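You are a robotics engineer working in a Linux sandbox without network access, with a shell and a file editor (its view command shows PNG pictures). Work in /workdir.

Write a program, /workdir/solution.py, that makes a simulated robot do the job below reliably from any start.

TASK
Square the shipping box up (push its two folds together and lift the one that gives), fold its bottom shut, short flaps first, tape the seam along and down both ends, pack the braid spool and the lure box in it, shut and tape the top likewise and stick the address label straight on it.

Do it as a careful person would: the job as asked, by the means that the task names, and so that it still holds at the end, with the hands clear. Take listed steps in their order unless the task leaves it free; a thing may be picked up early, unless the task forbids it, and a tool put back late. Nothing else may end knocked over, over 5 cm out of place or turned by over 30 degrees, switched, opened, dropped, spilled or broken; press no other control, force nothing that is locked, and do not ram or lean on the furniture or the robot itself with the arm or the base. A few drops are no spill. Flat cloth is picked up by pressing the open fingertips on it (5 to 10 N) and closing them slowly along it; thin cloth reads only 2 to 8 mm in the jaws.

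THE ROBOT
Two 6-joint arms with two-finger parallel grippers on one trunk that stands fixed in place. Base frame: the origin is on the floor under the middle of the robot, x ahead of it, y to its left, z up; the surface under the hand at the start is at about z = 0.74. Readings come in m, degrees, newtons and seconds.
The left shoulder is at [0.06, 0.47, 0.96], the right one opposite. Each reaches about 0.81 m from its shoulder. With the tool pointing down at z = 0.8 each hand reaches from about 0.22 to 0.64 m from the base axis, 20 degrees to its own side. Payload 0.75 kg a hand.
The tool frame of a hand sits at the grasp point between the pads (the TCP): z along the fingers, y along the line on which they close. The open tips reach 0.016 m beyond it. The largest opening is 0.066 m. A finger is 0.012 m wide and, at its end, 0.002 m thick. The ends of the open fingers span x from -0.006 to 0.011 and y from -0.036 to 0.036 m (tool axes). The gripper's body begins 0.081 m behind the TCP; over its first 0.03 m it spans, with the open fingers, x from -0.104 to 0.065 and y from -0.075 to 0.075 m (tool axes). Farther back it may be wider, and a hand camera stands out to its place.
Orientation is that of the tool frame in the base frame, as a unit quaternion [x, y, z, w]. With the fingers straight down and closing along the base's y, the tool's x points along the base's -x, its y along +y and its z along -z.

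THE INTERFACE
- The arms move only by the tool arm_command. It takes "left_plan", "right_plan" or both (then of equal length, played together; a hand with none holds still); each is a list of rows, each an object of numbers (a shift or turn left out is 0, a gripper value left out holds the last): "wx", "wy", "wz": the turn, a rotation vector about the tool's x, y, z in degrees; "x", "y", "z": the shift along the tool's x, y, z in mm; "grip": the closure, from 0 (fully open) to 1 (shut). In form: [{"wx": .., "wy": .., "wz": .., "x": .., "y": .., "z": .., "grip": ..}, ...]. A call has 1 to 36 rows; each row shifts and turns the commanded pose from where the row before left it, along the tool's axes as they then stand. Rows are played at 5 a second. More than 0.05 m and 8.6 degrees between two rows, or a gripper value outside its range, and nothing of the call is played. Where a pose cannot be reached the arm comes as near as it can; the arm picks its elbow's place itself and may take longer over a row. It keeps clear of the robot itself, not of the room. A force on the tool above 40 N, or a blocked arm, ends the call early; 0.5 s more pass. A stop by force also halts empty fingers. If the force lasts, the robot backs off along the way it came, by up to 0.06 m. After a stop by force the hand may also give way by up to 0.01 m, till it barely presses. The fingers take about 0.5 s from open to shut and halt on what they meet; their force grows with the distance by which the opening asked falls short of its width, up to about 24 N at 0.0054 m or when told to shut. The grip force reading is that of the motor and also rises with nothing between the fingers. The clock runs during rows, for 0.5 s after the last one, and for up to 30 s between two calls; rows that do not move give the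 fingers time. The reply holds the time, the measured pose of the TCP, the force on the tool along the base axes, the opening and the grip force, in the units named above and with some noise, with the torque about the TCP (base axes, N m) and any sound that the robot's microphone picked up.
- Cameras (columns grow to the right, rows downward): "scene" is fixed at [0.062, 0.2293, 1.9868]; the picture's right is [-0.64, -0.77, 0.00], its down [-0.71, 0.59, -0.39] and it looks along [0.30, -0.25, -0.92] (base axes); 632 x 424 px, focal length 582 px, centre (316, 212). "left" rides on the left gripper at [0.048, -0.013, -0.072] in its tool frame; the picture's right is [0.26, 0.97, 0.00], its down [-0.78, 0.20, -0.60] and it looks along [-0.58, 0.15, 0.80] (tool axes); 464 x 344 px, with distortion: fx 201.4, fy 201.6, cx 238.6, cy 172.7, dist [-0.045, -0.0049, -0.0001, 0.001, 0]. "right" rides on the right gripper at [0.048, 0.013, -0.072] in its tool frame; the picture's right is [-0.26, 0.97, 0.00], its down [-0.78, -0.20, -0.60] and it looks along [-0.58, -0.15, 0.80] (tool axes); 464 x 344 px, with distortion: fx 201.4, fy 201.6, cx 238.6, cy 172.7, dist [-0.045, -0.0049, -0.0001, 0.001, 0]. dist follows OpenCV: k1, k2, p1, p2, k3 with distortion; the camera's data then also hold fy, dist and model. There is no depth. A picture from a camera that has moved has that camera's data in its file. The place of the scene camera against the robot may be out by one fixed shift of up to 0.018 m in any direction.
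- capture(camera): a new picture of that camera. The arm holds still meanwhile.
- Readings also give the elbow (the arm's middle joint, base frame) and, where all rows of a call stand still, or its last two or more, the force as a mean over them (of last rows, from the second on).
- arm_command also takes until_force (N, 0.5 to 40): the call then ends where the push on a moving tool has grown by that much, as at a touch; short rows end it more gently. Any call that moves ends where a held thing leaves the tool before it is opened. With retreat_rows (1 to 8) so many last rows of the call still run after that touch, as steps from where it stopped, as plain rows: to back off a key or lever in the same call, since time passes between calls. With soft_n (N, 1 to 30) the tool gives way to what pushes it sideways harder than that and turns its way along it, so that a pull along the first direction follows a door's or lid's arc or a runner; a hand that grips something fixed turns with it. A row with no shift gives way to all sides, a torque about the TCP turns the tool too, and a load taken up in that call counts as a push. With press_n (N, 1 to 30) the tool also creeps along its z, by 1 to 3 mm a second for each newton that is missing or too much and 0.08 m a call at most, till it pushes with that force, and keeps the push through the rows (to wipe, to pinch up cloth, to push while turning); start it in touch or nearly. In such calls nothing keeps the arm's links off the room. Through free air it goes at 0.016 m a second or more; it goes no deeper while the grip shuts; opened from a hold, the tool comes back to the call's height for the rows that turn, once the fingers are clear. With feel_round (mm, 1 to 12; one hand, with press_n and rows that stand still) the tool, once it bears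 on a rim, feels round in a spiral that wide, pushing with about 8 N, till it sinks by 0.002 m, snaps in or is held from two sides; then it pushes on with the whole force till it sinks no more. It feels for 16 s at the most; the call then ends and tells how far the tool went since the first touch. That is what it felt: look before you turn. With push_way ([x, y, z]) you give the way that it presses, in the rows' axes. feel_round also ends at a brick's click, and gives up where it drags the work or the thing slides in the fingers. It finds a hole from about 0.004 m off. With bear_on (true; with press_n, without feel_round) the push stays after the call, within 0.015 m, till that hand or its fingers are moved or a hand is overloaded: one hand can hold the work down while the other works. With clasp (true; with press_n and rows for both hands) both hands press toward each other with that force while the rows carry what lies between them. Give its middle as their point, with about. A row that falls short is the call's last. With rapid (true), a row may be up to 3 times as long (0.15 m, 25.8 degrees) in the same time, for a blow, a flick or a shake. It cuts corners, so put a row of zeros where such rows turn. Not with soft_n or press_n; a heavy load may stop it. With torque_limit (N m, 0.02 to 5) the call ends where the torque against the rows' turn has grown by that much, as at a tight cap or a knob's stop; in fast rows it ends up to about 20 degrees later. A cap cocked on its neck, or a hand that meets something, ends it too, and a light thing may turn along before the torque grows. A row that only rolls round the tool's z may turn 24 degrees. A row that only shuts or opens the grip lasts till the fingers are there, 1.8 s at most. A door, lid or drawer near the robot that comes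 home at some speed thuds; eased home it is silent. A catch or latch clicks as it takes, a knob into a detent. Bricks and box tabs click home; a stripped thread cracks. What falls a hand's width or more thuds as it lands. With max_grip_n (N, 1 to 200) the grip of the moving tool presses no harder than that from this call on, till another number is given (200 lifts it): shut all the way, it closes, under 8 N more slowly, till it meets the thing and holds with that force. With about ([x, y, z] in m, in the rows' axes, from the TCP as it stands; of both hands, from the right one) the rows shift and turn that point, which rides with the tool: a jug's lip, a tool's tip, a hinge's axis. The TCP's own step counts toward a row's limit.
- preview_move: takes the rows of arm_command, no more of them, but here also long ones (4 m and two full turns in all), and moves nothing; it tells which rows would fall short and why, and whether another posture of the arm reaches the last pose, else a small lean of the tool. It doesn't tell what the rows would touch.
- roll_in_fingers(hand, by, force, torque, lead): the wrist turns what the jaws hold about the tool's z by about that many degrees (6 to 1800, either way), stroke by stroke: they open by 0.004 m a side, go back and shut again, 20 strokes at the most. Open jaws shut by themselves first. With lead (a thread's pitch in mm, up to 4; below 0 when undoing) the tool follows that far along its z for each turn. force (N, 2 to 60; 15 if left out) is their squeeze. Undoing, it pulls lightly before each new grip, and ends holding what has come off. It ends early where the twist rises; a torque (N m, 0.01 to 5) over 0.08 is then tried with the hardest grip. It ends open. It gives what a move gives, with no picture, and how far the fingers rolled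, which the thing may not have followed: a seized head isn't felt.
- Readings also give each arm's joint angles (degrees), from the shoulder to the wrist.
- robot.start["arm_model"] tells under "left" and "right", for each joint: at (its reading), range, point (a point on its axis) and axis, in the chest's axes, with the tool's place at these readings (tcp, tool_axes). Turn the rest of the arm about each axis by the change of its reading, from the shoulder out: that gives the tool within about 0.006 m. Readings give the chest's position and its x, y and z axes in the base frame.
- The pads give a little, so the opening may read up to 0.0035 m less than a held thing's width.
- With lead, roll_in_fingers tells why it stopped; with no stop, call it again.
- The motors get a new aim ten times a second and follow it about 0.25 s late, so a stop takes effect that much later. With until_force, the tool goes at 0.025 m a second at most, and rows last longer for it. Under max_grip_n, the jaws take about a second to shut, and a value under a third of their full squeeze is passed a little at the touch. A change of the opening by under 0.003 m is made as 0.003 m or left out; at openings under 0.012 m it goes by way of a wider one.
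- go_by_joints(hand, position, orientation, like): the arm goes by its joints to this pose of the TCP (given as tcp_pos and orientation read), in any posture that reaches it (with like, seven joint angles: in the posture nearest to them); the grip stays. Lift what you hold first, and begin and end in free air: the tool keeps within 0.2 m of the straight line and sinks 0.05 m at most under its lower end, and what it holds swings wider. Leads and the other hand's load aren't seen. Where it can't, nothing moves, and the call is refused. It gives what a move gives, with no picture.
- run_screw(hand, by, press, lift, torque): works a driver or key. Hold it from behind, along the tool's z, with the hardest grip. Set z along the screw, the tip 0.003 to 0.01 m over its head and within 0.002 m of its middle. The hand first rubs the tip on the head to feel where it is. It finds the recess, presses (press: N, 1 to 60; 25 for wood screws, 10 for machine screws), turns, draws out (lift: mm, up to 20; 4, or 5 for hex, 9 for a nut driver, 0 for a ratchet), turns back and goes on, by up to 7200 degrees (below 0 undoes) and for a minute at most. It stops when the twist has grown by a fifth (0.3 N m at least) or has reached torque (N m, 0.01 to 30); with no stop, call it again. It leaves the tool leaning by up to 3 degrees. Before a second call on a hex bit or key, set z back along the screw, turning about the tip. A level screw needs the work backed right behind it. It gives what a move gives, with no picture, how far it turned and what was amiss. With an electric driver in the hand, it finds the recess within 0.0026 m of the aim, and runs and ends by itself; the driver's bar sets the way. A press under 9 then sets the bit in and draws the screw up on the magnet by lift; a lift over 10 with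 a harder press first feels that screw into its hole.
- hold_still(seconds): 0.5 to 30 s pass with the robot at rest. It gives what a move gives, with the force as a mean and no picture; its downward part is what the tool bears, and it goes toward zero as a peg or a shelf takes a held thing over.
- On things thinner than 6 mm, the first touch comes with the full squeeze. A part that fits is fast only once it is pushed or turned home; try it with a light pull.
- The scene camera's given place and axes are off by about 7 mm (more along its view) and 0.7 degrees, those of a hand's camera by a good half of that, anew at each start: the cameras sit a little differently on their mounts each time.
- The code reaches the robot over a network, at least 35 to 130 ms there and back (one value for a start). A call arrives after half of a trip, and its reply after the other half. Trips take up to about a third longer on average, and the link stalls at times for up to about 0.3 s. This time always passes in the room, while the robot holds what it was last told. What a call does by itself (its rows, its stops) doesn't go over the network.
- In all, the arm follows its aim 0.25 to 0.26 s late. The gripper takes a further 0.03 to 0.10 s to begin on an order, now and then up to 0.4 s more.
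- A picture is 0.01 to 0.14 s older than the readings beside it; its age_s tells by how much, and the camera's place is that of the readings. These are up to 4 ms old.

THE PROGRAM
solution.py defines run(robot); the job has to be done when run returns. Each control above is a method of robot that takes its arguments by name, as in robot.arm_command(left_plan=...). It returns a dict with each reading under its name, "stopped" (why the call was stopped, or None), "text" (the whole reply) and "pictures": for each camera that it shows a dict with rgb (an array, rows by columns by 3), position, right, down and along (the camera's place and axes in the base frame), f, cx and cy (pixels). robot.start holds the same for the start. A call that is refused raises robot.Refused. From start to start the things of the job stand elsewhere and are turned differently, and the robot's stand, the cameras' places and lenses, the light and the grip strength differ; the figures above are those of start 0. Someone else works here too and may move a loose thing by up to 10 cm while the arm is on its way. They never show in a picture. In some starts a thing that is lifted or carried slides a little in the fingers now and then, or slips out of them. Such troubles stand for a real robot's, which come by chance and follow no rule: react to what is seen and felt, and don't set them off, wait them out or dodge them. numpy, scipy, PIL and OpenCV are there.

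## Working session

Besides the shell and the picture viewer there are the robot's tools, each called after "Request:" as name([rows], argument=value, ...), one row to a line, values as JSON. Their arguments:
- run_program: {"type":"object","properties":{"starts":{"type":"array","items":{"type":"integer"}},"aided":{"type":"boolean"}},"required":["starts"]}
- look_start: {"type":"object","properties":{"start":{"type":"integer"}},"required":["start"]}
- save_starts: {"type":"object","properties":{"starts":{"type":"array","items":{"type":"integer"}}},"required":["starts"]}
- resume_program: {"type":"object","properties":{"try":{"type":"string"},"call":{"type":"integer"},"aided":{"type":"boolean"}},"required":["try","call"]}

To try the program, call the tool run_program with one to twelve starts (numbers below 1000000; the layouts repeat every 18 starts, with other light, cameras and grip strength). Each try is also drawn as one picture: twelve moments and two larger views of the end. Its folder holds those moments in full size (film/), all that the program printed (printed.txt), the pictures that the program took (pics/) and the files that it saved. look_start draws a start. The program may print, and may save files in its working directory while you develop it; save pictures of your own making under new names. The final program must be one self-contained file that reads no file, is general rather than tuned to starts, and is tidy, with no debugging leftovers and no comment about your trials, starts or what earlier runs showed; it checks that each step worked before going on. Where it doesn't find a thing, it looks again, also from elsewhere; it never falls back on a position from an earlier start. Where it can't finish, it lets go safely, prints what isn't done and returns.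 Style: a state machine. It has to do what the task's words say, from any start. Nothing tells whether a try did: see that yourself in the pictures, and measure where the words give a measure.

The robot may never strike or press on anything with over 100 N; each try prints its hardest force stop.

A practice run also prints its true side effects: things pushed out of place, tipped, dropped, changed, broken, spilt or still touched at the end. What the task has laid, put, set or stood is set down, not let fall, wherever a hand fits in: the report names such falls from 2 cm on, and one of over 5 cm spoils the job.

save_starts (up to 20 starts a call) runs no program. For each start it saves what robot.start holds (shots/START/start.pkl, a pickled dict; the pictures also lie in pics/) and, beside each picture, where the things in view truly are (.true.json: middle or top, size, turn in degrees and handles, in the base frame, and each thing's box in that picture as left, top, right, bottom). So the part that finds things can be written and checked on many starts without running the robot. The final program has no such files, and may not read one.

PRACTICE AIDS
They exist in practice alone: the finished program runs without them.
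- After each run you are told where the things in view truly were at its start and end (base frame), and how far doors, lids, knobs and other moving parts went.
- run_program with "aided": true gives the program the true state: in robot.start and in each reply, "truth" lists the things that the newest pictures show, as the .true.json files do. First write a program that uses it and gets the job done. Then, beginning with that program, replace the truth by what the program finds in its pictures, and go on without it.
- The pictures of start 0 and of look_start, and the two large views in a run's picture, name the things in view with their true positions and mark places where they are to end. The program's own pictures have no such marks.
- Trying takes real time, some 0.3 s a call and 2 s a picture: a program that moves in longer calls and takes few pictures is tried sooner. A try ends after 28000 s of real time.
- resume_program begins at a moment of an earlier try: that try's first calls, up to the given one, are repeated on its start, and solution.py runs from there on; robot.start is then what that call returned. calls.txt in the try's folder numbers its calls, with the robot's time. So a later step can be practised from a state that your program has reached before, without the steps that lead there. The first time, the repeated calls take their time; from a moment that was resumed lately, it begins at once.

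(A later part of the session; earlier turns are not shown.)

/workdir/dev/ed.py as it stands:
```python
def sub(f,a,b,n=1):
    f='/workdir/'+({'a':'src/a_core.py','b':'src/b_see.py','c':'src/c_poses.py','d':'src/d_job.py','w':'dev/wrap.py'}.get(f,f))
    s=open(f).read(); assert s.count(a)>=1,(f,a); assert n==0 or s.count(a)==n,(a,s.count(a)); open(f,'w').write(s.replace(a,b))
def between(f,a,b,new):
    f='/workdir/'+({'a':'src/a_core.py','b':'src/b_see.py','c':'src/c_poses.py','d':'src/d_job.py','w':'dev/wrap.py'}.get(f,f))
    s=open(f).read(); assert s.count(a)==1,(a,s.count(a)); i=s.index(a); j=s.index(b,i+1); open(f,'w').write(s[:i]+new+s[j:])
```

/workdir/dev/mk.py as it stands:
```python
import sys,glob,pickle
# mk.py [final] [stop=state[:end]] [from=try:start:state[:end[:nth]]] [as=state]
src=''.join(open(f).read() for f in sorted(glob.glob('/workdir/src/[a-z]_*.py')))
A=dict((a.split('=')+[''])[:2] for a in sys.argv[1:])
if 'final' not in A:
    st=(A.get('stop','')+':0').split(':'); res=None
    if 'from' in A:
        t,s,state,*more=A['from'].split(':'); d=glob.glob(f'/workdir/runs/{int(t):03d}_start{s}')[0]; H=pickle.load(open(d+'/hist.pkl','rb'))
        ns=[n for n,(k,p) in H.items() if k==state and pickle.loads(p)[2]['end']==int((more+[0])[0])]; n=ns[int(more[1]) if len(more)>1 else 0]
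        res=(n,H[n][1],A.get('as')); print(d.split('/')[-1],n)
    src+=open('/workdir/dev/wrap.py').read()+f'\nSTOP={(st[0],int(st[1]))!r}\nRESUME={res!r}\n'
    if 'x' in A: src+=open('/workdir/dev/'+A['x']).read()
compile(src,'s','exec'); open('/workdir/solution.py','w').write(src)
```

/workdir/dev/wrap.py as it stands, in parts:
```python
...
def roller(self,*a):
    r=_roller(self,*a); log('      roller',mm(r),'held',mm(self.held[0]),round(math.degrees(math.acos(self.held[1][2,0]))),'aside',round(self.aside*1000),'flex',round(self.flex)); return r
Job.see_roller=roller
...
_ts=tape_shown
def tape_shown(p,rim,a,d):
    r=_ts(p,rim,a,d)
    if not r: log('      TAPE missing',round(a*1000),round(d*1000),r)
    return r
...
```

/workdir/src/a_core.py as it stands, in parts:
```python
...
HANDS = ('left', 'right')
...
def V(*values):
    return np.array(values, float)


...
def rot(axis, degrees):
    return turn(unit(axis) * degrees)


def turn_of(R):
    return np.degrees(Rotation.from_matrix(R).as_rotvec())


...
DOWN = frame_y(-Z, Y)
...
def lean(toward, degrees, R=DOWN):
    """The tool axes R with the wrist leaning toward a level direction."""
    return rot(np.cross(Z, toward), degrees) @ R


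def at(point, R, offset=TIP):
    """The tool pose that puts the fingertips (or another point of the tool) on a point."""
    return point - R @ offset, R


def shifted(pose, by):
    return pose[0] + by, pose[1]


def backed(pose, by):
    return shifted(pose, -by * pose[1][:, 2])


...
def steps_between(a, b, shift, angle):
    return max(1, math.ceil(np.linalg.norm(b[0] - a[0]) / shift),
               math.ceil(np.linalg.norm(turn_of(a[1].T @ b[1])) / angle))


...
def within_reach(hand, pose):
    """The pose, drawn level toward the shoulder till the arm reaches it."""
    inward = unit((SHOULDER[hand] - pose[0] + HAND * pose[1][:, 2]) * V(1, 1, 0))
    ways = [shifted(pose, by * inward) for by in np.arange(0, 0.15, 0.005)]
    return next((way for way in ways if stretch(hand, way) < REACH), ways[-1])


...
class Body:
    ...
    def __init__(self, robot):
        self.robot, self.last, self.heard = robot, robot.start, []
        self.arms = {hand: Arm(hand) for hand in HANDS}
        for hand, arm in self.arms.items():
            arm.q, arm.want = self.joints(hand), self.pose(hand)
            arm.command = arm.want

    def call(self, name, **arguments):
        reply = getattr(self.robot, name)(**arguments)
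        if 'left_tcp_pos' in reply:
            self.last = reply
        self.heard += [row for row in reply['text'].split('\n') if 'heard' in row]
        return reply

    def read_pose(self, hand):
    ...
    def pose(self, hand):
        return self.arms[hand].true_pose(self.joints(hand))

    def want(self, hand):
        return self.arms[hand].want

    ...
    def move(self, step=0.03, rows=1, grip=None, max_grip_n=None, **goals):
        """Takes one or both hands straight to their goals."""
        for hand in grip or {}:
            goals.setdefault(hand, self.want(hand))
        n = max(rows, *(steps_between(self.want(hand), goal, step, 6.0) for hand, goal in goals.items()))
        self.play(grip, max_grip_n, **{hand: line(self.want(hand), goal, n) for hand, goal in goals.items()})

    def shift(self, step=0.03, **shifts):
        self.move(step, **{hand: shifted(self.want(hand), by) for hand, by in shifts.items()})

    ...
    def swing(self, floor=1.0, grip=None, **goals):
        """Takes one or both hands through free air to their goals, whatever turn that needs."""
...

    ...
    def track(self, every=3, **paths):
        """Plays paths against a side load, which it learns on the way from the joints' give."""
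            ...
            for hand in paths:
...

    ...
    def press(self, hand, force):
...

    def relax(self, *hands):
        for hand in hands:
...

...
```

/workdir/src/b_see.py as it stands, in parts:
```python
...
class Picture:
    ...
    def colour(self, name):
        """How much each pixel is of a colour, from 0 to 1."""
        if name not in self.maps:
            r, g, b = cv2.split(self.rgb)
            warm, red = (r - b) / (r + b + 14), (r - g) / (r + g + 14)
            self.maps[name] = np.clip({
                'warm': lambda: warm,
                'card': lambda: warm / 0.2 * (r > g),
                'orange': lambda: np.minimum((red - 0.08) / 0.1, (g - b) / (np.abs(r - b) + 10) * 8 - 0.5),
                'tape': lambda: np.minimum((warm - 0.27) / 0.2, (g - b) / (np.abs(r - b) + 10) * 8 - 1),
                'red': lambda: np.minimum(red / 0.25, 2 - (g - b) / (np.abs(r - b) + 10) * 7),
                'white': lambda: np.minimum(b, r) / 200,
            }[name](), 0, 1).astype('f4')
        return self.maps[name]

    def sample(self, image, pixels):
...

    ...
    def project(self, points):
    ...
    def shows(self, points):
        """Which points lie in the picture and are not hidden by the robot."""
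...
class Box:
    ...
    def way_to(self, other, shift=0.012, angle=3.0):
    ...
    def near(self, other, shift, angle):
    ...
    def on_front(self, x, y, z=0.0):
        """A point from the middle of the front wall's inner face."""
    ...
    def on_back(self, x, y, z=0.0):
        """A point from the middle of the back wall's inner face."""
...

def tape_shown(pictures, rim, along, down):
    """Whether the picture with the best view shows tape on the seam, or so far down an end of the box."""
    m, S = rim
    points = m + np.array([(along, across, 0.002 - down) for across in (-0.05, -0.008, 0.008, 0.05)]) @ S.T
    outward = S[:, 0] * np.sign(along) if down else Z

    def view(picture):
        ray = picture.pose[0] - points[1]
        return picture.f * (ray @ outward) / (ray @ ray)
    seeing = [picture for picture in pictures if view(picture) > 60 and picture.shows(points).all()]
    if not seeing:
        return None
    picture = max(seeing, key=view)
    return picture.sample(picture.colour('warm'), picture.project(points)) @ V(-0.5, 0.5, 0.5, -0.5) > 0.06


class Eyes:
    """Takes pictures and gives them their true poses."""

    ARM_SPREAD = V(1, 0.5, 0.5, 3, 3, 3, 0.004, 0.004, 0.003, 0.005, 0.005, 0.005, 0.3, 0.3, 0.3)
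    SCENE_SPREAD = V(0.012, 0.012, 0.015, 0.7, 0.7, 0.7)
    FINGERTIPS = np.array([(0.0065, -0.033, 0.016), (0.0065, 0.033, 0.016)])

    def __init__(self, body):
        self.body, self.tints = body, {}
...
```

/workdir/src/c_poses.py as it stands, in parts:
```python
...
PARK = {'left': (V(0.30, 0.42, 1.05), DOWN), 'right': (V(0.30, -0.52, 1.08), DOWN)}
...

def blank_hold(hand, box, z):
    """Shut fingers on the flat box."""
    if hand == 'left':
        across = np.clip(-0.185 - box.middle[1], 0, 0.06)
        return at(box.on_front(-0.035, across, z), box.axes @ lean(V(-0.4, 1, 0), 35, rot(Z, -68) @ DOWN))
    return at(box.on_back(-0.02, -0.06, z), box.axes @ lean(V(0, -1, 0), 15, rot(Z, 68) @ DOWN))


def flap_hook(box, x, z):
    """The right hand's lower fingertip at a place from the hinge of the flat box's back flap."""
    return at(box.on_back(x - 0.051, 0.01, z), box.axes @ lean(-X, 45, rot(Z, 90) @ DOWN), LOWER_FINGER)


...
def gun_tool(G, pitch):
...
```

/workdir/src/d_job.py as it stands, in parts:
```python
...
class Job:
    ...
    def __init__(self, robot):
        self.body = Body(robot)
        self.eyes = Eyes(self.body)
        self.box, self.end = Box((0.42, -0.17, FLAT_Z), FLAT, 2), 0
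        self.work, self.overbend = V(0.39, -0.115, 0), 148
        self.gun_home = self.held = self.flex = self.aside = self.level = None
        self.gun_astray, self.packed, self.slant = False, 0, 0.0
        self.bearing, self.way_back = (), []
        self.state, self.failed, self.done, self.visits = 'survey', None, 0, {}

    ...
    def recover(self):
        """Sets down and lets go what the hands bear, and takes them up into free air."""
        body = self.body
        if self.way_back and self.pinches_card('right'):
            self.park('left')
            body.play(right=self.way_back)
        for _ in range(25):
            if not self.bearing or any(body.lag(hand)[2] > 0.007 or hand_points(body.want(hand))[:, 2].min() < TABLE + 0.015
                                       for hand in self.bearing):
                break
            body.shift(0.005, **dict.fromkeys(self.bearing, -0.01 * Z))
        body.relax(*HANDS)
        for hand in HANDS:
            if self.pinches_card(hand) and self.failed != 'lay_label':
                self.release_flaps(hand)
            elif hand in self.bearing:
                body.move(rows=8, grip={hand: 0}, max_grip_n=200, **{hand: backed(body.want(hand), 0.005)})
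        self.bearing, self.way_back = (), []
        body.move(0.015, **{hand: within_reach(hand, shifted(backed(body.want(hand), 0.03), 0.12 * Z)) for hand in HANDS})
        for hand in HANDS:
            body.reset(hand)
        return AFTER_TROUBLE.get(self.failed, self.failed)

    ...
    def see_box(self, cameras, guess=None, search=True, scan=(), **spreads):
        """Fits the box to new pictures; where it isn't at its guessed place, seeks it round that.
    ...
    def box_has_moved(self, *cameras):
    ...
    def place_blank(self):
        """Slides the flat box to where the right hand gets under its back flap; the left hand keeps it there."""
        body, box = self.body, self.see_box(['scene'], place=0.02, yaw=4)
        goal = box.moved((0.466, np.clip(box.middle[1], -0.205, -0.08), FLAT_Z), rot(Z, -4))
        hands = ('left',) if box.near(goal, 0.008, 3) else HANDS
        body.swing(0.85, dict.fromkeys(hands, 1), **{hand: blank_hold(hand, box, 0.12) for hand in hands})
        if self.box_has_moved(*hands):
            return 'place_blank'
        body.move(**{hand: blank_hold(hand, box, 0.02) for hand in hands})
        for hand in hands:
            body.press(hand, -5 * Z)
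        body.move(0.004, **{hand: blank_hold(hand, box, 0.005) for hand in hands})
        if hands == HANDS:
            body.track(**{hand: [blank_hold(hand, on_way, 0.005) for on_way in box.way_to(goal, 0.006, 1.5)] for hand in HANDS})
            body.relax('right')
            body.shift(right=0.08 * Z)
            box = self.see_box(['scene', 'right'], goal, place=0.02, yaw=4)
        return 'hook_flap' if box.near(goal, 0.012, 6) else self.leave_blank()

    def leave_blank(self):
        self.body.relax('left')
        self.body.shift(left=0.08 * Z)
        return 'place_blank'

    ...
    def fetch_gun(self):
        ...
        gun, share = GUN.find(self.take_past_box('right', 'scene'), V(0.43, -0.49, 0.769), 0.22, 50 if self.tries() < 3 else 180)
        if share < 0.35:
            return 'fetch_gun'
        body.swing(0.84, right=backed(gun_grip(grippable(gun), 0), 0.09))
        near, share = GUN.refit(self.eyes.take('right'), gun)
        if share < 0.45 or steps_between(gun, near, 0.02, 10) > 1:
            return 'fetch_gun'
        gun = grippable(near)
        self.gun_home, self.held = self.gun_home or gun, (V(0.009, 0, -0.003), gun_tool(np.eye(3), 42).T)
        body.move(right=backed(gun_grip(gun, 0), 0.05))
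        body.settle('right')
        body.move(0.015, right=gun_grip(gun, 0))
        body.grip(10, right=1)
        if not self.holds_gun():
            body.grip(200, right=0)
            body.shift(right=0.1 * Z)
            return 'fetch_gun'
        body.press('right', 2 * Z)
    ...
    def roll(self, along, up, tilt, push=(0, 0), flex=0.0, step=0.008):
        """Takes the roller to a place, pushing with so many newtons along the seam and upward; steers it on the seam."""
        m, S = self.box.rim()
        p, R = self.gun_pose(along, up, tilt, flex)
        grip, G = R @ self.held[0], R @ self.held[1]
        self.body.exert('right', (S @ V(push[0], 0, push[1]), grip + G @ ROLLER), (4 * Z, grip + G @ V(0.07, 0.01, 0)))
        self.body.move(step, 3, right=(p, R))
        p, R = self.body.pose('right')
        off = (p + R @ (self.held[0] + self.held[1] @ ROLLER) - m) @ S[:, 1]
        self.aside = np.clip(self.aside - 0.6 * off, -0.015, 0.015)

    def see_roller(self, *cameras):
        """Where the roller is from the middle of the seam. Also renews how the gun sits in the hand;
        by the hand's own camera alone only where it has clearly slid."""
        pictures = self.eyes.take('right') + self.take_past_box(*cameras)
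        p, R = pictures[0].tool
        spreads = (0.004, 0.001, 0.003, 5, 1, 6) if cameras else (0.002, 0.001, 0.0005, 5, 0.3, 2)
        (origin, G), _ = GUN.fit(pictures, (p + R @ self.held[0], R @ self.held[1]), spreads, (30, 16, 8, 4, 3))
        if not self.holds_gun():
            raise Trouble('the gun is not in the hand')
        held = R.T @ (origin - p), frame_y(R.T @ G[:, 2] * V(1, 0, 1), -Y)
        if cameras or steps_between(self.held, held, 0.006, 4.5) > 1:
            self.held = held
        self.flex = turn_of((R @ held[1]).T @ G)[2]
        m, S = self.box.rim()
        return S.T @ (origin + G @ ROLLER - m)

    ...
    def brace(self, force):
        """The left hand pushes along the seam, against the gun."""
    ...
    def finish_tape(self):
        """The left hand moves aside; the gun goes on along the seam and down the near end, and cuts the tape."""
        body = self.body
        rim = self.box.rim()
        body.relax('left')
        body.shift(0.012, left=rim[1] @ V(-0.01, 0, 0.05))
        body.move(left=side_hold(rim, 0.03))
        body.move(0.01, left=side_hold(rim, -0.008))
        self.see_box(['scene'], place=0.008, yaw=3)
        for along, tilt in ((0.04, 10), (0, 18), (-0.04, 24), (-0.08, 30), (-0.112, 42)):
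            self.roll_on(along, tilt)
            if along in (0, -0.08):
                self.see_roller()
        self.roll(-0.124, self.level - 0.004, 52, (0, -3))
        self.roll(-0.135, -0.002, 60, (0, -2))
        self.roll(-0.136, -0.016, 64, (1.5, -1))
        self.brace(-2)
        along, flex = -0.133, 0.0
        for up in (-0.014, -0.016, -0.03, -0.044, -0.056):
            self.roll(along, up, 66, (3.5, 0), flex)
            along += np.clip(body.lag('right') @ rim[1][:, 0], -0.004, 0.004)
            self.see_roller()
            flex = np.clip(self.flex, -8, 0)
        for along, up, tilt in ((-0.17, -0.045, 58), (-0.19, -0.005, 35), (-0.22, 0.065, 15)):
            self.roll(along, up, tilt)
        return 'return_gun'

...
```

```bash
cd /workdir && cat > /tmp/e.py <<'E'
import sys; sys.path.insert(0,'dev')
from ed import *
between('c',"def blank_hold(hand, box, z):","def flap_hook",'''def blank_hold(hand, box, aside, z):
    """Shut fingers on the flat box; the left ones so far aside, toward their arm."""
    if hand == 'left':
        return at(box.on_front(-0.035, aside, z), box.axes @ lean(V(-0.4, 1, 0), 35, rot(Z, -68) @ DOWN))
    return at(box.on_back(-0.02, -0.06, z), box.axes @ lean(V(0, -1, 0), 15, rot(Z, 68) @ DOWN))


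''')
between('d',"        hands = ('left',) if box.near(goal, 0.008, 3)","    def leave_blank",'''        hands = ('left',) if box.near(goal, 0.009, 3.5) else HANDS
        aside = np.clip(-0.185 - box.middle[1], 0, 0.06)

        def holds(z):
            return {hand: blank_hold(hand, box, aside, z) for hand in hands}
        body.swing(0.85, dict.fromkeys(hands, 1), **holds(0.12))
        if self.box_has_moved(*hands):
            return 'place_blank'
        body.move(**holds(0.02))
        for hand in hands:
            body.press(hand, -5 * Z)
        body.move(0.004, **holds(0.005))
        if hands == HANDS:
            body.track(**{hand: [blank_hold(hand, on_way, aside, 0.005) for on_way in box.way_to(goal, 0.006, 1.5)] for hand in HANDS})
            body.relax('right')
            body.shift(right=0.08 * Z)
            box = self.see_box(['scene', 'right'], goal, place=0.02, yaw=4)
        return 'hook_flap' if box.near(goal, 0.012, 6) and aside < 0.04 else self.leave_blank()

''')
sub('b',"'white': lambda: np.minimum(b, r) / 200,","'white': lambda: np.minimum(np.minimum(b, r) / 200, 1.15 - warm / 0.18),")
between('b',"def tape_shown(","class Eyes:",'''def tape_shown(pictures, rim, along, down):
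    """Whether a picture shows tape at a place on the seam, or so far down an end of the box."""
    m, S = rim
    points = m + np.array([(along, across, 0.002 - down) for across in (-0.05, -0.008, 0.008, 0.05)]) @ S.T
    outward = S[:, 0] * np.sign(along) if down else Z
    for picture in pictures:
        ray = picture.pose[0] - points[1]
        if picture.f * (ray @ outward) / (ray @ ray) > 150 and picture.shows(points).all():
            warm = picture.sample(picture.colour('warm'), picture.project(points))
            if warm[1:3].mean() - warm[::3].max() > 0.06 and warm.min() > 0.08:
                return True
    return False


''')
sub('d',"""        if cameras or steps_between(self.held, held, 0.006, 4.5) > 1:
            self.held = held
""","""        if cameras:
            self.seat = held
        slid = np.linalg.norm(held[0] - self.seat[0]) > 0.006 or held[1][2, 0] < self.seat[1][2, 0] - 0.055
        self.held = held if slid else self.seat
""")
sub('d',"""        self.flex = turn_of((R @ held[1]).T @ G)[2]
""","")
sub('d',"self.gun_home = self.held = self.flex = self.aside","self.gun_home = self.held = self.seat = self.aside")
sub('d',"""        self.gun_home, self.held = self.gun_home or gun, (V(0.009, 0, -0.003), gun_tool(np.eye(3), 42).T)
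""","""        self.gun_home = self.gun_home or gun
        self.held = self.seat = V(0.009, 0, -0.003), gun_tool(np.eye(3), 42).T
""")
sub('w',",'flex',round(self.flex))",")")
sub('a',"self.robot, self.last, self.heard = robot, robot.start, []","self.robot, self.last, self.rips = robot, robot.start, 0")
sub('a',"        self.heard += [row for row in reply['text'].split('\\n') if 'heard' in row]\n","        self.rips += sum(row.count(' rip') for row in reply['text'].split('\\n') if row.startswith('heard'))\n")
between('d',"        self.roll(-0.124, self.level - 0.004, 52","        for along, up, tilt in ((-0.17, -0.045, 58)",'''        self.aside += 0.004
        self.roll(-0.124, self.level - 0.004, 52, (0, -3))
        self.roll(-0.135, -0.002, 60, (0, -2))
        rips, push = body.rips, 1.8
        self.roll(-0.136, -0.016, 66, (1.2, -1))
        self.brace(-2)
        for up, laid in ((-0.016, 1), (-0.026, 2), (-0.037, 2), (-0.047, 3), (-0.053, 3)):
            for push in np.arange(push, 4.01, 0.44):
                self.roll(-0.139 + 0.003 * push, up, 68, (push, 0))
                if body.rips >= rips + laid:
                    break
''')
sub('d',"self.aside = np.clip(self.aside - 0.6 * off, -0.015, 0.015)","self.aside = np.clip(self.aside - 0.6 * (off - 0.002), -0.015, 0.018)")
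sub('d',"""        body.move(0.015, **{hand: within_reach(hand, shifted(backed(body.want(hand), 0.03), 0.12 * Z)) for hand in HANDS})
""","""        low = [hand for hand in HANDS if steps_between(body.want(hand), PARK[hand], 0.05, 20) > 1]
        if low:
            lift = np.clip(1.14 - min(body.want(hand)[0][2] for hand in low), 0, 0.12)
            body.move(0.015, **{hand: within_reach(hand, shifted(backed(body.want(hand), 0.03), lift * Z)) for hand in low})
""")
E
python3 /tmp/e.py; dev/R 99 25 256 268 | cut -c1-170; grep -m1 'out of reach' runs/099_start25/log.txt | cut -c70-; for s in 18 32; do awk '/== fold_short_flaps end 1/{p=1} /== fold_long/{p=0} p' runs/099_start$s/log.txt | grep -o 'c9[0-9] \[[^]]*\]\|^==\|seen' | tr '\n' ' '; echo; done
```

```text
#256 |r 300 -522 1082 e 0 -2 2 || 369 -86 792 y-0 c92 [0 0 1 -0 90 ? ? 90]
== pick_item end 1
#257 |l 360 246 1021 e 0 2 4 || 369 -86 792 y-0 c92 [0 0 1 -0 90 ? ? ?]
      thing 247 197 740 89
      thing 516 138 815 -1
      thing 391 171 740 0
#260 |l 248 174 974 e 1 0 5 || 369 -86 792 y-0 c92 [0 0 1 -0 90 90 ? 90]
#261 |l 245 174 846 e -2 0 1 || 369 -86 793 y-0 c92 [0 0 ? -0 90 90 90 90]
#262 |l 249 174 844 e 2 1 -1
#263 |l 248 174 848 e 1 0 3
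      thing 246 198 740 90
#265 |l 247 178 814 e 1 3 0 || 369 -86 793 y-0 c92 [0 ? ? -0 90 90 90 90]
#266 |l 245 174 814 e -2 -1 -1
#267 |l 246 173 817 e 0 -2 2 || 369 -86 793 y-0 c92 [0 0 ? -0 90 90 90 90]
#268 |l 248 174 779 e 2 -1 10 || 369 -86 793 y-0 c92 [0 ? ? -0 90 90 90 90]
 ["left hand out of reach, approached as far as the arm can: row 5 (row 5: the arm would meet the robot's body; short by 0.01 m and 0.0 degrees)"]
   TROUBLE in pick_item
== recover end 1
n: row 5 (row 5: the arm would meet the robot's body; short by 0.01 m and 0.0 degrees)"]
== c92 [-0 0 0 -0 90 90 90 90] c92 [-0 0 -1 -0 90 90 90 90] c92 [0 0 -0 -0 90 90 90 90] c92 [0 0 -0 -0 90 ? 90 90] seen c92 [1 1 1 -1 90 90 90 90] == c92 [0 0 -0 -0 90 90 ? 90] seen c92 [1 1 1 -1 90 90 90 90] c92 [0 0 -0 -0 ? 90 90 90] c92 [0 131 -0 143 90 90 90 90] c92 [0 80 -0 87 90 90 90 90] c92 [0 80 -0 87 90 ? 90 90] seen c93 [1 85 0 85 90 90 90 90] 
== c92 [1 0 2 -0 90 90 90 90] c92 [2 0 -0 -0 90 90 90 90] c92 [2 0 -0 -0 90 90 90 90] seen c91 [2 1 0 1 90 90 90 90] == c92 [2 0 -0 -0 90 90 ? 90] seen c91 [2 1 0 1 90 90 90 90] c92 [2 0 -0 -0 90 90 90 90] c92 [0 131 -0 143 90 90 90 90] c92 [0 131 -0 143 90 90 90 90] c92 [0 80 -0 87 90 90 90 90] seen c92 [1 85 0 85 90 90 90 90] 
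```

```bash
cd /workdir && dev/R 99 26 376 403 | sed 's/||.*//' | grep -v '^#[0-9]* |l [-0-9 ]* e [-0-9 ]*$'; grep -c 'left the tool' runs/09[5-9]*/log.txt | grep -v ':0'
```

```text
      thing 463 40 740 0
      thing 570 93 815 -1
#380 |l 460 41 846 e 0 -1 2 L 413 -93 765 y-89 t0 
      thing 465 38 740 0
#384 |l 463 41 815 e 1 0 0 L 413 -94 765 y-89 t0 
#385 |l 471 33 797 e 9 -8 27 L 417 -101 765 y-88 t0 
#386 |l 471 29 797 e 9 -12 27 w26.7 B 452 45 760 y98 t0 
    !! stopped in row 1 (left hand): the held thing left the tool; the commanded pose is now the measured one []
   TROUBLE in pick_item
== recover end 1
#387 |l 461 37 954 e 0 -2 11 w0.0 |r 304 -522 1227 e 4 -2 -3 LIMr 3 
#388 |l 461 36 954 e 0 0 0 w0.0
#389 |r 306 -523 1225 e 2 -1 -1
== pick_item end 1
#390 |l 301 343 1017 e 0 -1 0 B 452 46 760 y99 t0 
      thing 451 49 740 0
      thing 571 92 815 0
      thing 453 48 740 0
#402 |l 448 51 768 e -2 1 -2 w51.0 B 451 45 760 y99 t0
#403 |l 448 48 985 e -1 -2 -5 w51.0 B 451 42 977 y99 t0 
== place_item end 1
runs/099_start26/log.txt:1
```

```bash
cd /workdir && wc src/*.py && python3 dev/mk.py && python3 -c "import ast;ast.parse(open('solution.py').read());print('ok')" && cat src/a_core.py
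```

```text
  429  2255 17573 src/a_core.py
  446  2750 22871 src/b_see.py
  166  1046  6779 src/c_poses.py
  862  4639 42680 src/d_job.py
 1903 10690 89903 total
ok
"""Squares a flat shipping box, tapes its bottom, packs it, tapes its top and labels it.

The program first calibrates both arms and all cameras on the flat box. From then on it works in
one true frame, finds things by fitting their outlines in the pictures, and runs a state machine
in which every state checks its result before it names the next one.
"""
import itertools
import math
from collections import namedtuple

import cv2
import numpy as np
from scipy.spatial.transform import Rotation

# ---------------------------------------------------------------------------------- geometry

X, Y, Z = np.eye(3)
TABLE = 0.74
HANDS = ('left', 'right')


class Trouble(Exception):
    """A step cannot be carried out."""


def V(*values):
    return np.array(values, float)


def unit(v):
    return np.asarray(v, float) / np.linalg.norm(v)


def sind(degrees):
    return math.sin(math.radians(degrees))


def cosd(degrees):
    return math.cos(math.radians(degrees))


def heading(v):
    return math.degrees(math.atan2(v[1], v[0]))


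def wrap(degrees, period=360):
    return (degrees + period / 2) % period - period / 2


def turn(vector):
    """The rotation matrix of a rotation vector in degrees."""
    return cv2.Rodrigues(np.radians(np.asarray(vector, float)))[0]


def rot(axis, degrees):
    return turn(unit(axis) * degrees)


def turn_of(R):
    return np.degrees(Rotation.from_matrix(R).as_rotvec())


def frame_y(z, y):
    """Axes with the given z, and y as near to the given one as that allows."""
    z = unit(z)
    y = unit(y - z * (y @ z))
    return np.column_stack([np.cross(y, z), y, z])


def frame_x(z, x):
    """Axes with the given z, and x as near to the given one as that allows."""
    z = unit(z)
    x = unit(x - z * (x @ z))
    return np.column_stack([x, np.cross(z, x), z])


DOWN = frame_y(-Z, Y)
TIP = V(0, 0, 0.016)


def lean(toward, degrees, R=DOWN):
    """The tool axes R with the wrist leaning toward a level direction."""
    return rot(np.cross(Z, toward), degrees) @ R


def at(point, R, offset=TIP):
    """The tool pose that puts the fingertips (or another point of the tool) on a point."""
    return point - R @ offset, R


def shifted(pose, by):
    return pose[0] + by, pose[1]


def backed(pose, by):
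    return shifted(pose, -by * pose[1][:, 2])


def blend(a, b, part):
    return a[0] + (b[0] - a[0]) * part, a[1] @ turn(turn_of(a[1].T @ b[1]) * part)


def steps_between(a, b, shift, angle):
    return max(1, math.ceil(np.linalg.norm(b[0] - a[0]) / shift),
               math.ceil(np.linalg.norm(turn_of(a[1].T @ b[1])) / angle))


def line(a, b, n):
    return [blend(a, b, k / n) for k in range(1, n + 1)]


def chain(start, poses, shift=0.03, angle=6.0):
    path = []
    for pose in poses:
        path += line(start, pose, steps_between(start, pose, shift, angle))
        start = pose
    return path


# -------------------------------------------------------------------------------- kinematics

SHOULDER = {'left': V(0.06, 0.47, 0.96), 'right': V(0.06, -0.47, 0.96)}
READING_SIGN = {'left': V(-1, 1, 1, -1, 1, -1), 'right': np.ones(6)}
UPPER_ARM, FOREARM, HAND, ELBOW_KINK, REACH = 0.3059, 0.300, 0.1998, 11.31, 0.598
LOW, HIGH = V(-175, -104, 2, -175, -105, -175), V(175, 70, 178, 175, 126, 175)


def fk(hand, q):
    """The TCP, the tool's axes, the elbow and the wrist at the joint angles q."""
    waist = turn(Z * q[0])
    elbow = SHOULDER[hand] + waist @ turn(Y * (q[1] + ELBOW_KINK)) @ Z * UPPER_ARM
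    fore = waist @ turn(Y * (q[1] + q[2]))
    wrist = elbow + fore @ Z * FOREARM
    R = fore @ turn(Z * q[3]) @ turn(Y * q[4]) @ turn(Z * q[5])
    return wrist + R @ Z * HAND, R, elbow, wrist


def stretch(hand, pose):
    return np.linalg.norm(pose[0] - HAND * pose[1][:, 2] - SHOULDER[hand])


def within_reach(hand, pose):
    """The pose, drawn level toward the shoulder till the arm reaches it."""
    inward = unit((SHOULDER[hand] - pose[0] + HAND * pose[1][:, 2]) * V(1, 1, 0))
    ways = [shifted(pose, by * inward) for by in np.arange(0, 0.15, 0.005)]
    return next((way for way in ways if stretch(hand, way) < REACH), ways[-1])


def ik(hand, pose, near=None):
    """The joint angles that come nearest to a pose; of the two wrists, the one like `near`."""
    w = pose[0] - HAND * pose[1][:, 2] - SHOULDER[hand]
    d = np.clip(np.linalg.norm(w), 0.06, UPPER_ARM + FOREARM - 0.001)
    bend = 180 - math.degrees(math.acos((UPPER_ARM ** 2 + FOREARM ** 2 - d * d) / (2 * UPPER_ARM * FOREARM)))
    raised = math.degrees(math.atan2(math.hypot(w[0], w[1]), w[2])
                          - math.acos((UPPER_ARM ** 2 + d * d - FOREARM ** 2) / (2 * UPPER_ARM * d)))
    M = (turn(Z * heading(w)) @ turn(Y * (raised + bend))).T @ pose[1]
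    roll, pitch = heading(M[:, 2]), math.degrees(math.acos(np.clip(M[2, 2], -1, 1)))
    twist = heading((-M[2, 0], M[2, 1]))
    arm = [heading(w), raised - ELBOW_KINK, bend + ELBOW_KINK]
    both = V(*arm, roll, pitch, twist), V(*arm, wrap(roll + 180), -pitch, wrap(twist + 180))
    return both[0] if near is None else min(both, key=lambda q: np.abs(q - near).sum())


def margin(hand, pose):
    """Roughly how many degrees are left to the nearest limit of the arm at this pose."""
    q = ik(hand, pose)
    return min(np.min(q - LOW), np.min(HIGH - q), (REACH - stretch(hand, pose)) * 300)


def jacobian(hand, q):
    p, R, elbow, wrist = fk(hand, q)
    waist = turn(Z * q[0])
    fore = waist @ turn(Y * (q[1] + q[2]))
    axes = np.array([Z, waist @ Y, waist @ Y, fore @ Z, fore @ turn(Z * q[3]) @ Y, R @ Z])
    points = np.array([SHOULDER[hand], SHOULDER[hand], elbow, wrist, wrist, wrist])
    return np.vstack([np.cross(axes, p - points).T, axes.T])


def slab(x0, x1, y0, y1, z0, z1):
    """A block as its middle, axes and half sizes."""
    return V(x0 + x1, y0 + y1, z0 + z1) / 2, np.eye(3), V(x1 - x0, y1 - y0, z1 - z0) / 2


def rod(a, b, radius):
    along = unit(b - a)
    return (a + b) / 2, frame_y(along, X if abs(along[0]) < 0.9 else Y), V(radius, radius, np.linalg.norm(b - a) / 2)


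def blocks(slabs, p=np.zeros(3), R=np.eye(3)):
    """Blocks given in the frame (p, R), as three arrays in the outer frame."""
    middles, axes, halves = (np.array(column) for column in zip(*slabs))
    return p + middles @ R.T, R @ axes, halves


def joined(*groups):
    return tuple(np.concatenate(column) for column in zip(*groups))


def finger_slabs(opening):
    slabs = [slab(-0.03, 0.03, -0.08, 0.08, -0.11, -0.078)]
    for side, (z0, z1, thick, wide) in itertools.product((1, -1), (
            (-0.01, 0.019, 0.009, 0.012), (-0.035, -0.01, 0.018, 0.02), (-0.08, -0.035, 0.04, 0.027))):
        slabs.append(slab(-wide, wide, *sorted((side * (opening / 2 - 0.003), side * (opening / 2 + thick))), z0, z1))
    return slabs


BODY_SLABS = [slab(0.03, 0.075, -0.035, 0.035, -0.11, -0.065), slab(-0.115, -0.03, -0.035, 0.035, -0.155, -0.1),
              slab(-0.045, 0.045, -0.045, 0.045, -0.23, -0.11)]
HAND_POINTS = np.array([(x, side * y, z) for side in (1, -1) for x, y, z in (
    (0, 0.036, 0.016), (0, 0.046, -0.012), (0, 0.066, -0.05), (0, 0.075, -0.09), (0.065, 0.025, -0.065),
    (0.065, 0.025, -0.11), (-0.11, 0.025, -0.105), (-0.11, 0.025, -0.15), (0, 0.04, -0.2))])


def hand_points(pose):
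    return pose[0] + HAND_POINTS @ pose[1].T


def clearance(pose, solids):
    """How far the open hand stays from some blocks."""
    middles, axes, halves = solids
    return (np.abs((hand_points(pose) - middles[:, None]) @ axes) - halves[:, None]).max(2).min()


# ------------------------------------------------------------------------------------ motion

STIFFNESS = V(43, 265, 227, 78, 37, 10.4)       # N m per radian of each joint
FRICTION_LAG = V(0.3, 0.55, 0.5, 0.3, 0.15, 0.3)  # degrees by which each joint trails its aim
MOST_LOAD = V(7, 0.5, 0.5, 7, 3, 0)
WRENCH_STEP = V(1, 1, 2, 0.25, 0.25, 0.25)


class Arm:
    """Turns the true poses that are wanted of one arm into the poses to command.

    The command leads the wanted pose by the arm's calibration, its sag, its friction, and the
    give of its soft joints under the force that the hand is to exert.
    """

    def __init__(self, hand):
        self.hand = hand
        self.zero, self.base = np.zeros(6), np.zeros(3)
        self.way, self.bias, self.load, self.load_goal, self.wrench, self.wrench_goal = np.zeros((6, 6))
        self.q = self.want = self.command = None

    def unload(self):
        self.bias, self.load, self.load_goal, self.wrench, self.wrench_goal = np.zeros((5, 6))

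    def true_pose(self, q):
        p, R = fk(self.hand, q)[:2]
        return p + self.base, R

    def joints(self, pose, near=None):
        return ik(self.hand, shifted(pose, -self.base), near)

    def sag(self, q):
        p, _, elbow, wrist = fk(self.hand, q)
        out = turn(Z * q[0]) @ X
        upper, fore, tool = (elbow - SHOULDER[self.hand]) @ out, (wrist - elbow) @ out, (p - wrist) @ out
        return V(0, 0.4 - 3.2 * upper - 3.0 * fore - 1.3 * tool, -0.55, 0, -0.17 - 2.3 * tool, 0)

    def aim(self, pose):
        q = self.joints(pose, self.q)
        self.way = np.clip(self.way + (q - self.q) / 0.3, -1, 1)
        self.load = self.load + np.clip(self.load_goal - self.load, -0.7, 0.7)
        self.wrench = self.wrench + np.clip(self.wrench_goal - self.wrench, -WRENCH_STEP, WRENCH_STEP)
        give = np.degrees(jacobian(self.hand, q).T @ self.wrench / STIFFNESS)
        motor = q - self.zero + give + self.sag(q) + FRICTION_LAG * self.way + self.bias + self.load
        motor = np.clip(motor, np.maximum(LOW + 1.5, V(-180, -180, ELBOW_KINK + 9, -180, -180, -180)), HIGH - 1.5)
        self.q, self.want, self.command = q, pose, fk(self.hand, motor)[:2]
        return self.command


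class Blocked(Trouble):
    """A move was cut short."""


class Body:
    """The two arms, moved along paths of true poses."""

    def __init__(self, robot):
        self.robot, self.last, self.rips = robot, robot.start, 0
        self.arms = {hand: Arm(hand) for hand in HANDS}
        for hand, arm in self.arms.items():
            arm.q, arm.want = self.joints(hand), self.pose(hand)
            arm.command = arm.want

    def call(self, name, **arguments):
        reply = getattr(self.robot, name)(**arguments)
        if 'left_tcp_pos' in reply:
            self.last = reply
        self.rips += sum(row.count(' rip') for row in reply['text'].split('\n') if row.startswith('heard'))
        return reply

    def read_pose(self, hand):
        return np.array(self.last[hand + '_tcp_pos']), Rotation.from_quat(self.last[hand + '_orientation']).as_matrix()

    def read_joints(self, hand):
        rough = np.delete(self.last[hand + '_joint angles'], 2) * READING_SIGN[hand]
        q = ik(hand, self.read_pose(hand), rough)
        return q if abs(q[4]) > 5 else rough

    def joints(self, hand):
        return self.read_joints(hand) + self.arms[hand].zero

    def pose(self, hand):
        return self.arms[hand].true_pose(self.joints(hand))

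    def want(self, hand):
        return self.arms[hand].want

    def lag(self, hand):
        """Where the hand is, from where it is wanted."""
        return self.pose(hand)[0] - self.want(hand)[0]

    def opening(self, hand):
        return self.last[hand + '_gripper_width']

    def outline(self, seen_by):
        """Blocks round all of the robot that can hide things from a camera."""
        groups = []
        for hand in HANDS:
            _, _, elbow, wrist = fk(hand, self.joints(hand))
            own = hand == seen_by
            groups.append(blocks(finger_slabs(self.opening(hand)) + BODY_SLABS * (not own), *self.pose(hand)))
            groups.append(blocks([rod(SHOULDER[hand], elbow, 0.045), rod(elbow, wrist, 0.04)]))
        return joined(*groups)

    def reset(self, hand, pose=None):
        """Goes through free air to a pose by the joints, which also renews the commanded pose."""
        arm = self.arms[hand]
        pose = pose or self.pose(hand)
        arm.unload()
        arm.q = arm.joints(pose)
        p, R = arm.aim(pose)
        self.call('go_by_joints', hand=hand, position=p.tolist(), orientation=Rotation.from_matrix(R).as_quat().tolist(),
                  like=np.insert(arm.q * READING_SIGN[hand], 2, 0).tolist())

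    def play(self, grip=None, max_grip_n=None, **paths):
        """Plays a path for one or both hands; `grip` gives a hand one closure, or one for each pose."""
        n = max(map(len, paths.values()))
        rows = {hand: [] for hand in paths}
        for i in range(n):
            legs = {hand: (self.want(hand), path[min(i, len(path) - 1)]) for hand, path in paths.items()}
            parts = max(steps_between(*leg, 0.034, 6.2) for leg in legs.values())
            for part in range(1, parts + 1):
                aims = {hand: (self.arms[hand].command, self.arms[hand].aim(blend(*leg, part / parts)))
                        for hand, leg in legs.items()}
                count = max(steps_between(*pair, 0.048, 8.4) for pair in aims.values())
                for hand, pair in aims.items():
                    poses = [pair[0]] + line(*pair, count)
                    for (p0, R0), (p1, R1) in zip(poses, poses[1:]):
                        values = np.r_[R0.T @ (p1 - p0) * 1000, turn_of(R0.T @ R1)].tolist()
                        row = dict(zip(('x', 'y', 'z', 'wx', 'wy', 'wz'), values))
                        if grip and hand in grip:
                            row['grip'] = float(np.broadcast_to(grip[hand], n)[i])
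                        rows[hand].append(row)
        extra = {'max_grip_n': max_grip_n} if max_grip_n else {}
        for first in range(0, max(map(len, rows.values())), 36):
            reply = self.call('arm_command', **{hand + '_plan': plan[first:first + 36] for hand, plan in rows.items()}, **extra)
            if reply['stopped'] or 'out of reach' in reply['text']:
                for hand in paths:
                    arm = self.arms[hand]
                    arm.q, arm.want, arm.command = self.joints(hand), self.pose(hand), self.read_pose(hand)
                    arm.unload()
                raise Blocked(reply['stopped'] or 'a pose was out of reach')

    def move(self, step=0.03, rows=1, grip=None, max_grip_n=None, **goals):
        """Takes one or both hands straight to their goals."""
        for hand in grip or {}:
            goals.setdefault(hand, self.want(hand))
        n = max(rows, *(steps_between(self.want(hand), goal, step, 6.0) for hand, goal in goals.items()))
        self.play(grip, max_grip_n, **{hand: line(self.want(hand), goal, n) for hand, goal in goals.items()})

    def shift(self, step=0.03, **shifts):
        self.move(step, **{hand: shifted(self.want(hand), by) for hand, by in shifts.items()})

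    def grip(self, force=None, **closures):
        self.move(rows=6 if force else 4, grip=closures, max_grip_n=force)

    def joint_path(self, hand, goal, floor):
        """A path that is straight in the joints, raised where the hand would sink below the floor."""
        arm = self.arms[hand]
        q0, q1 = arm.q, arm.joints(goal)
        n = math.ceil(np.linalg.norm(q1 - q0) / 6) + 1
        path = [arm.true_pose(q0 + (q1 - q0) * k / n) for k in range(n + 1)]
        points = np.array([hand_points(pose) for pose in path])
        lowest = points[..., 2].min(1)
        ramps = [lowest[end] + 2 * np.linalg.norm((points - points[end])[..., :2], axis=2).max(1) for end in (0, -1)]
        floors = np.minimum(floor, np.minimum(*ramps))
        return [shifted(pose, Z * lift) for pose, lift in zip(path, np.maximum(floors - lowest, 0))][1:]

    def swing(self, floor=1.0, grip=None, **goals):
        """Takes one or both hands through free air to their goals, whatever turn that needs."""
        self.play(grip, **{hand: self.joint_path(hand, goal, floor) for hand, goal in goals.items()})

    def settle(self, *hands, within=0.0015):
        """Takes out what is left between the wanted and the measured poses, in free air."""
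        for _ in range(2):
            off = [hand for hand in hands if np.linalg.norm(self.lag(hand)) > within]
            for hand in off:
                arm = self.arms[hand]
                error = np.clip(arm.q - self.joints(hand), -1.0, 1.0)
                error *= np.abs(error) > 0.08
                arm.way = np.where(error != 0, np.sign(error), arm.way)
                arm.bias = np.clip(arm.bias + 0.5 * error, -1.0, 1.0)
            if off:
                self.play(**{hand: [self.want(hand)] * 2 for hand in off})

    def track(self, every=3, **paths):
        """Plays paths against a side load, which it learns on the way from the joints' give."""
        for first in range(0, max(map(len, paths.values())), every):
            self.play(**{hand: path[first:first + every] or path[-1:] for hand, path in paths.items()})
            for hand in paths:
                arm = self.arms[hand]
                arm.load_goal = np.clip(arm.load + 0.9 * (arm.q - self.joints(hand)), -MOST_LOAD, MOST_LOAD)

    def exert(self, hand, *forces):
        """From the next move on the hand exerts these forces, each given with its offset from the TCP."""
        self.arms[hand].wrench_goal = sum((np.r_[f, np.cross(offset, f)] for f, offset in forces), np.zeros(6))

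    def press(self, hand, force):
        self.exert(hand, (force, np.zeros(3)))

    def relax(self, *hands):
        for hand in hands:
            self.arms[hand].load_goal, self.arms[hand].wrench_goal = np.zeros((2, 6))

    def wait(self, seconds):
        self.call('hold_still', seconds=seconds)
```

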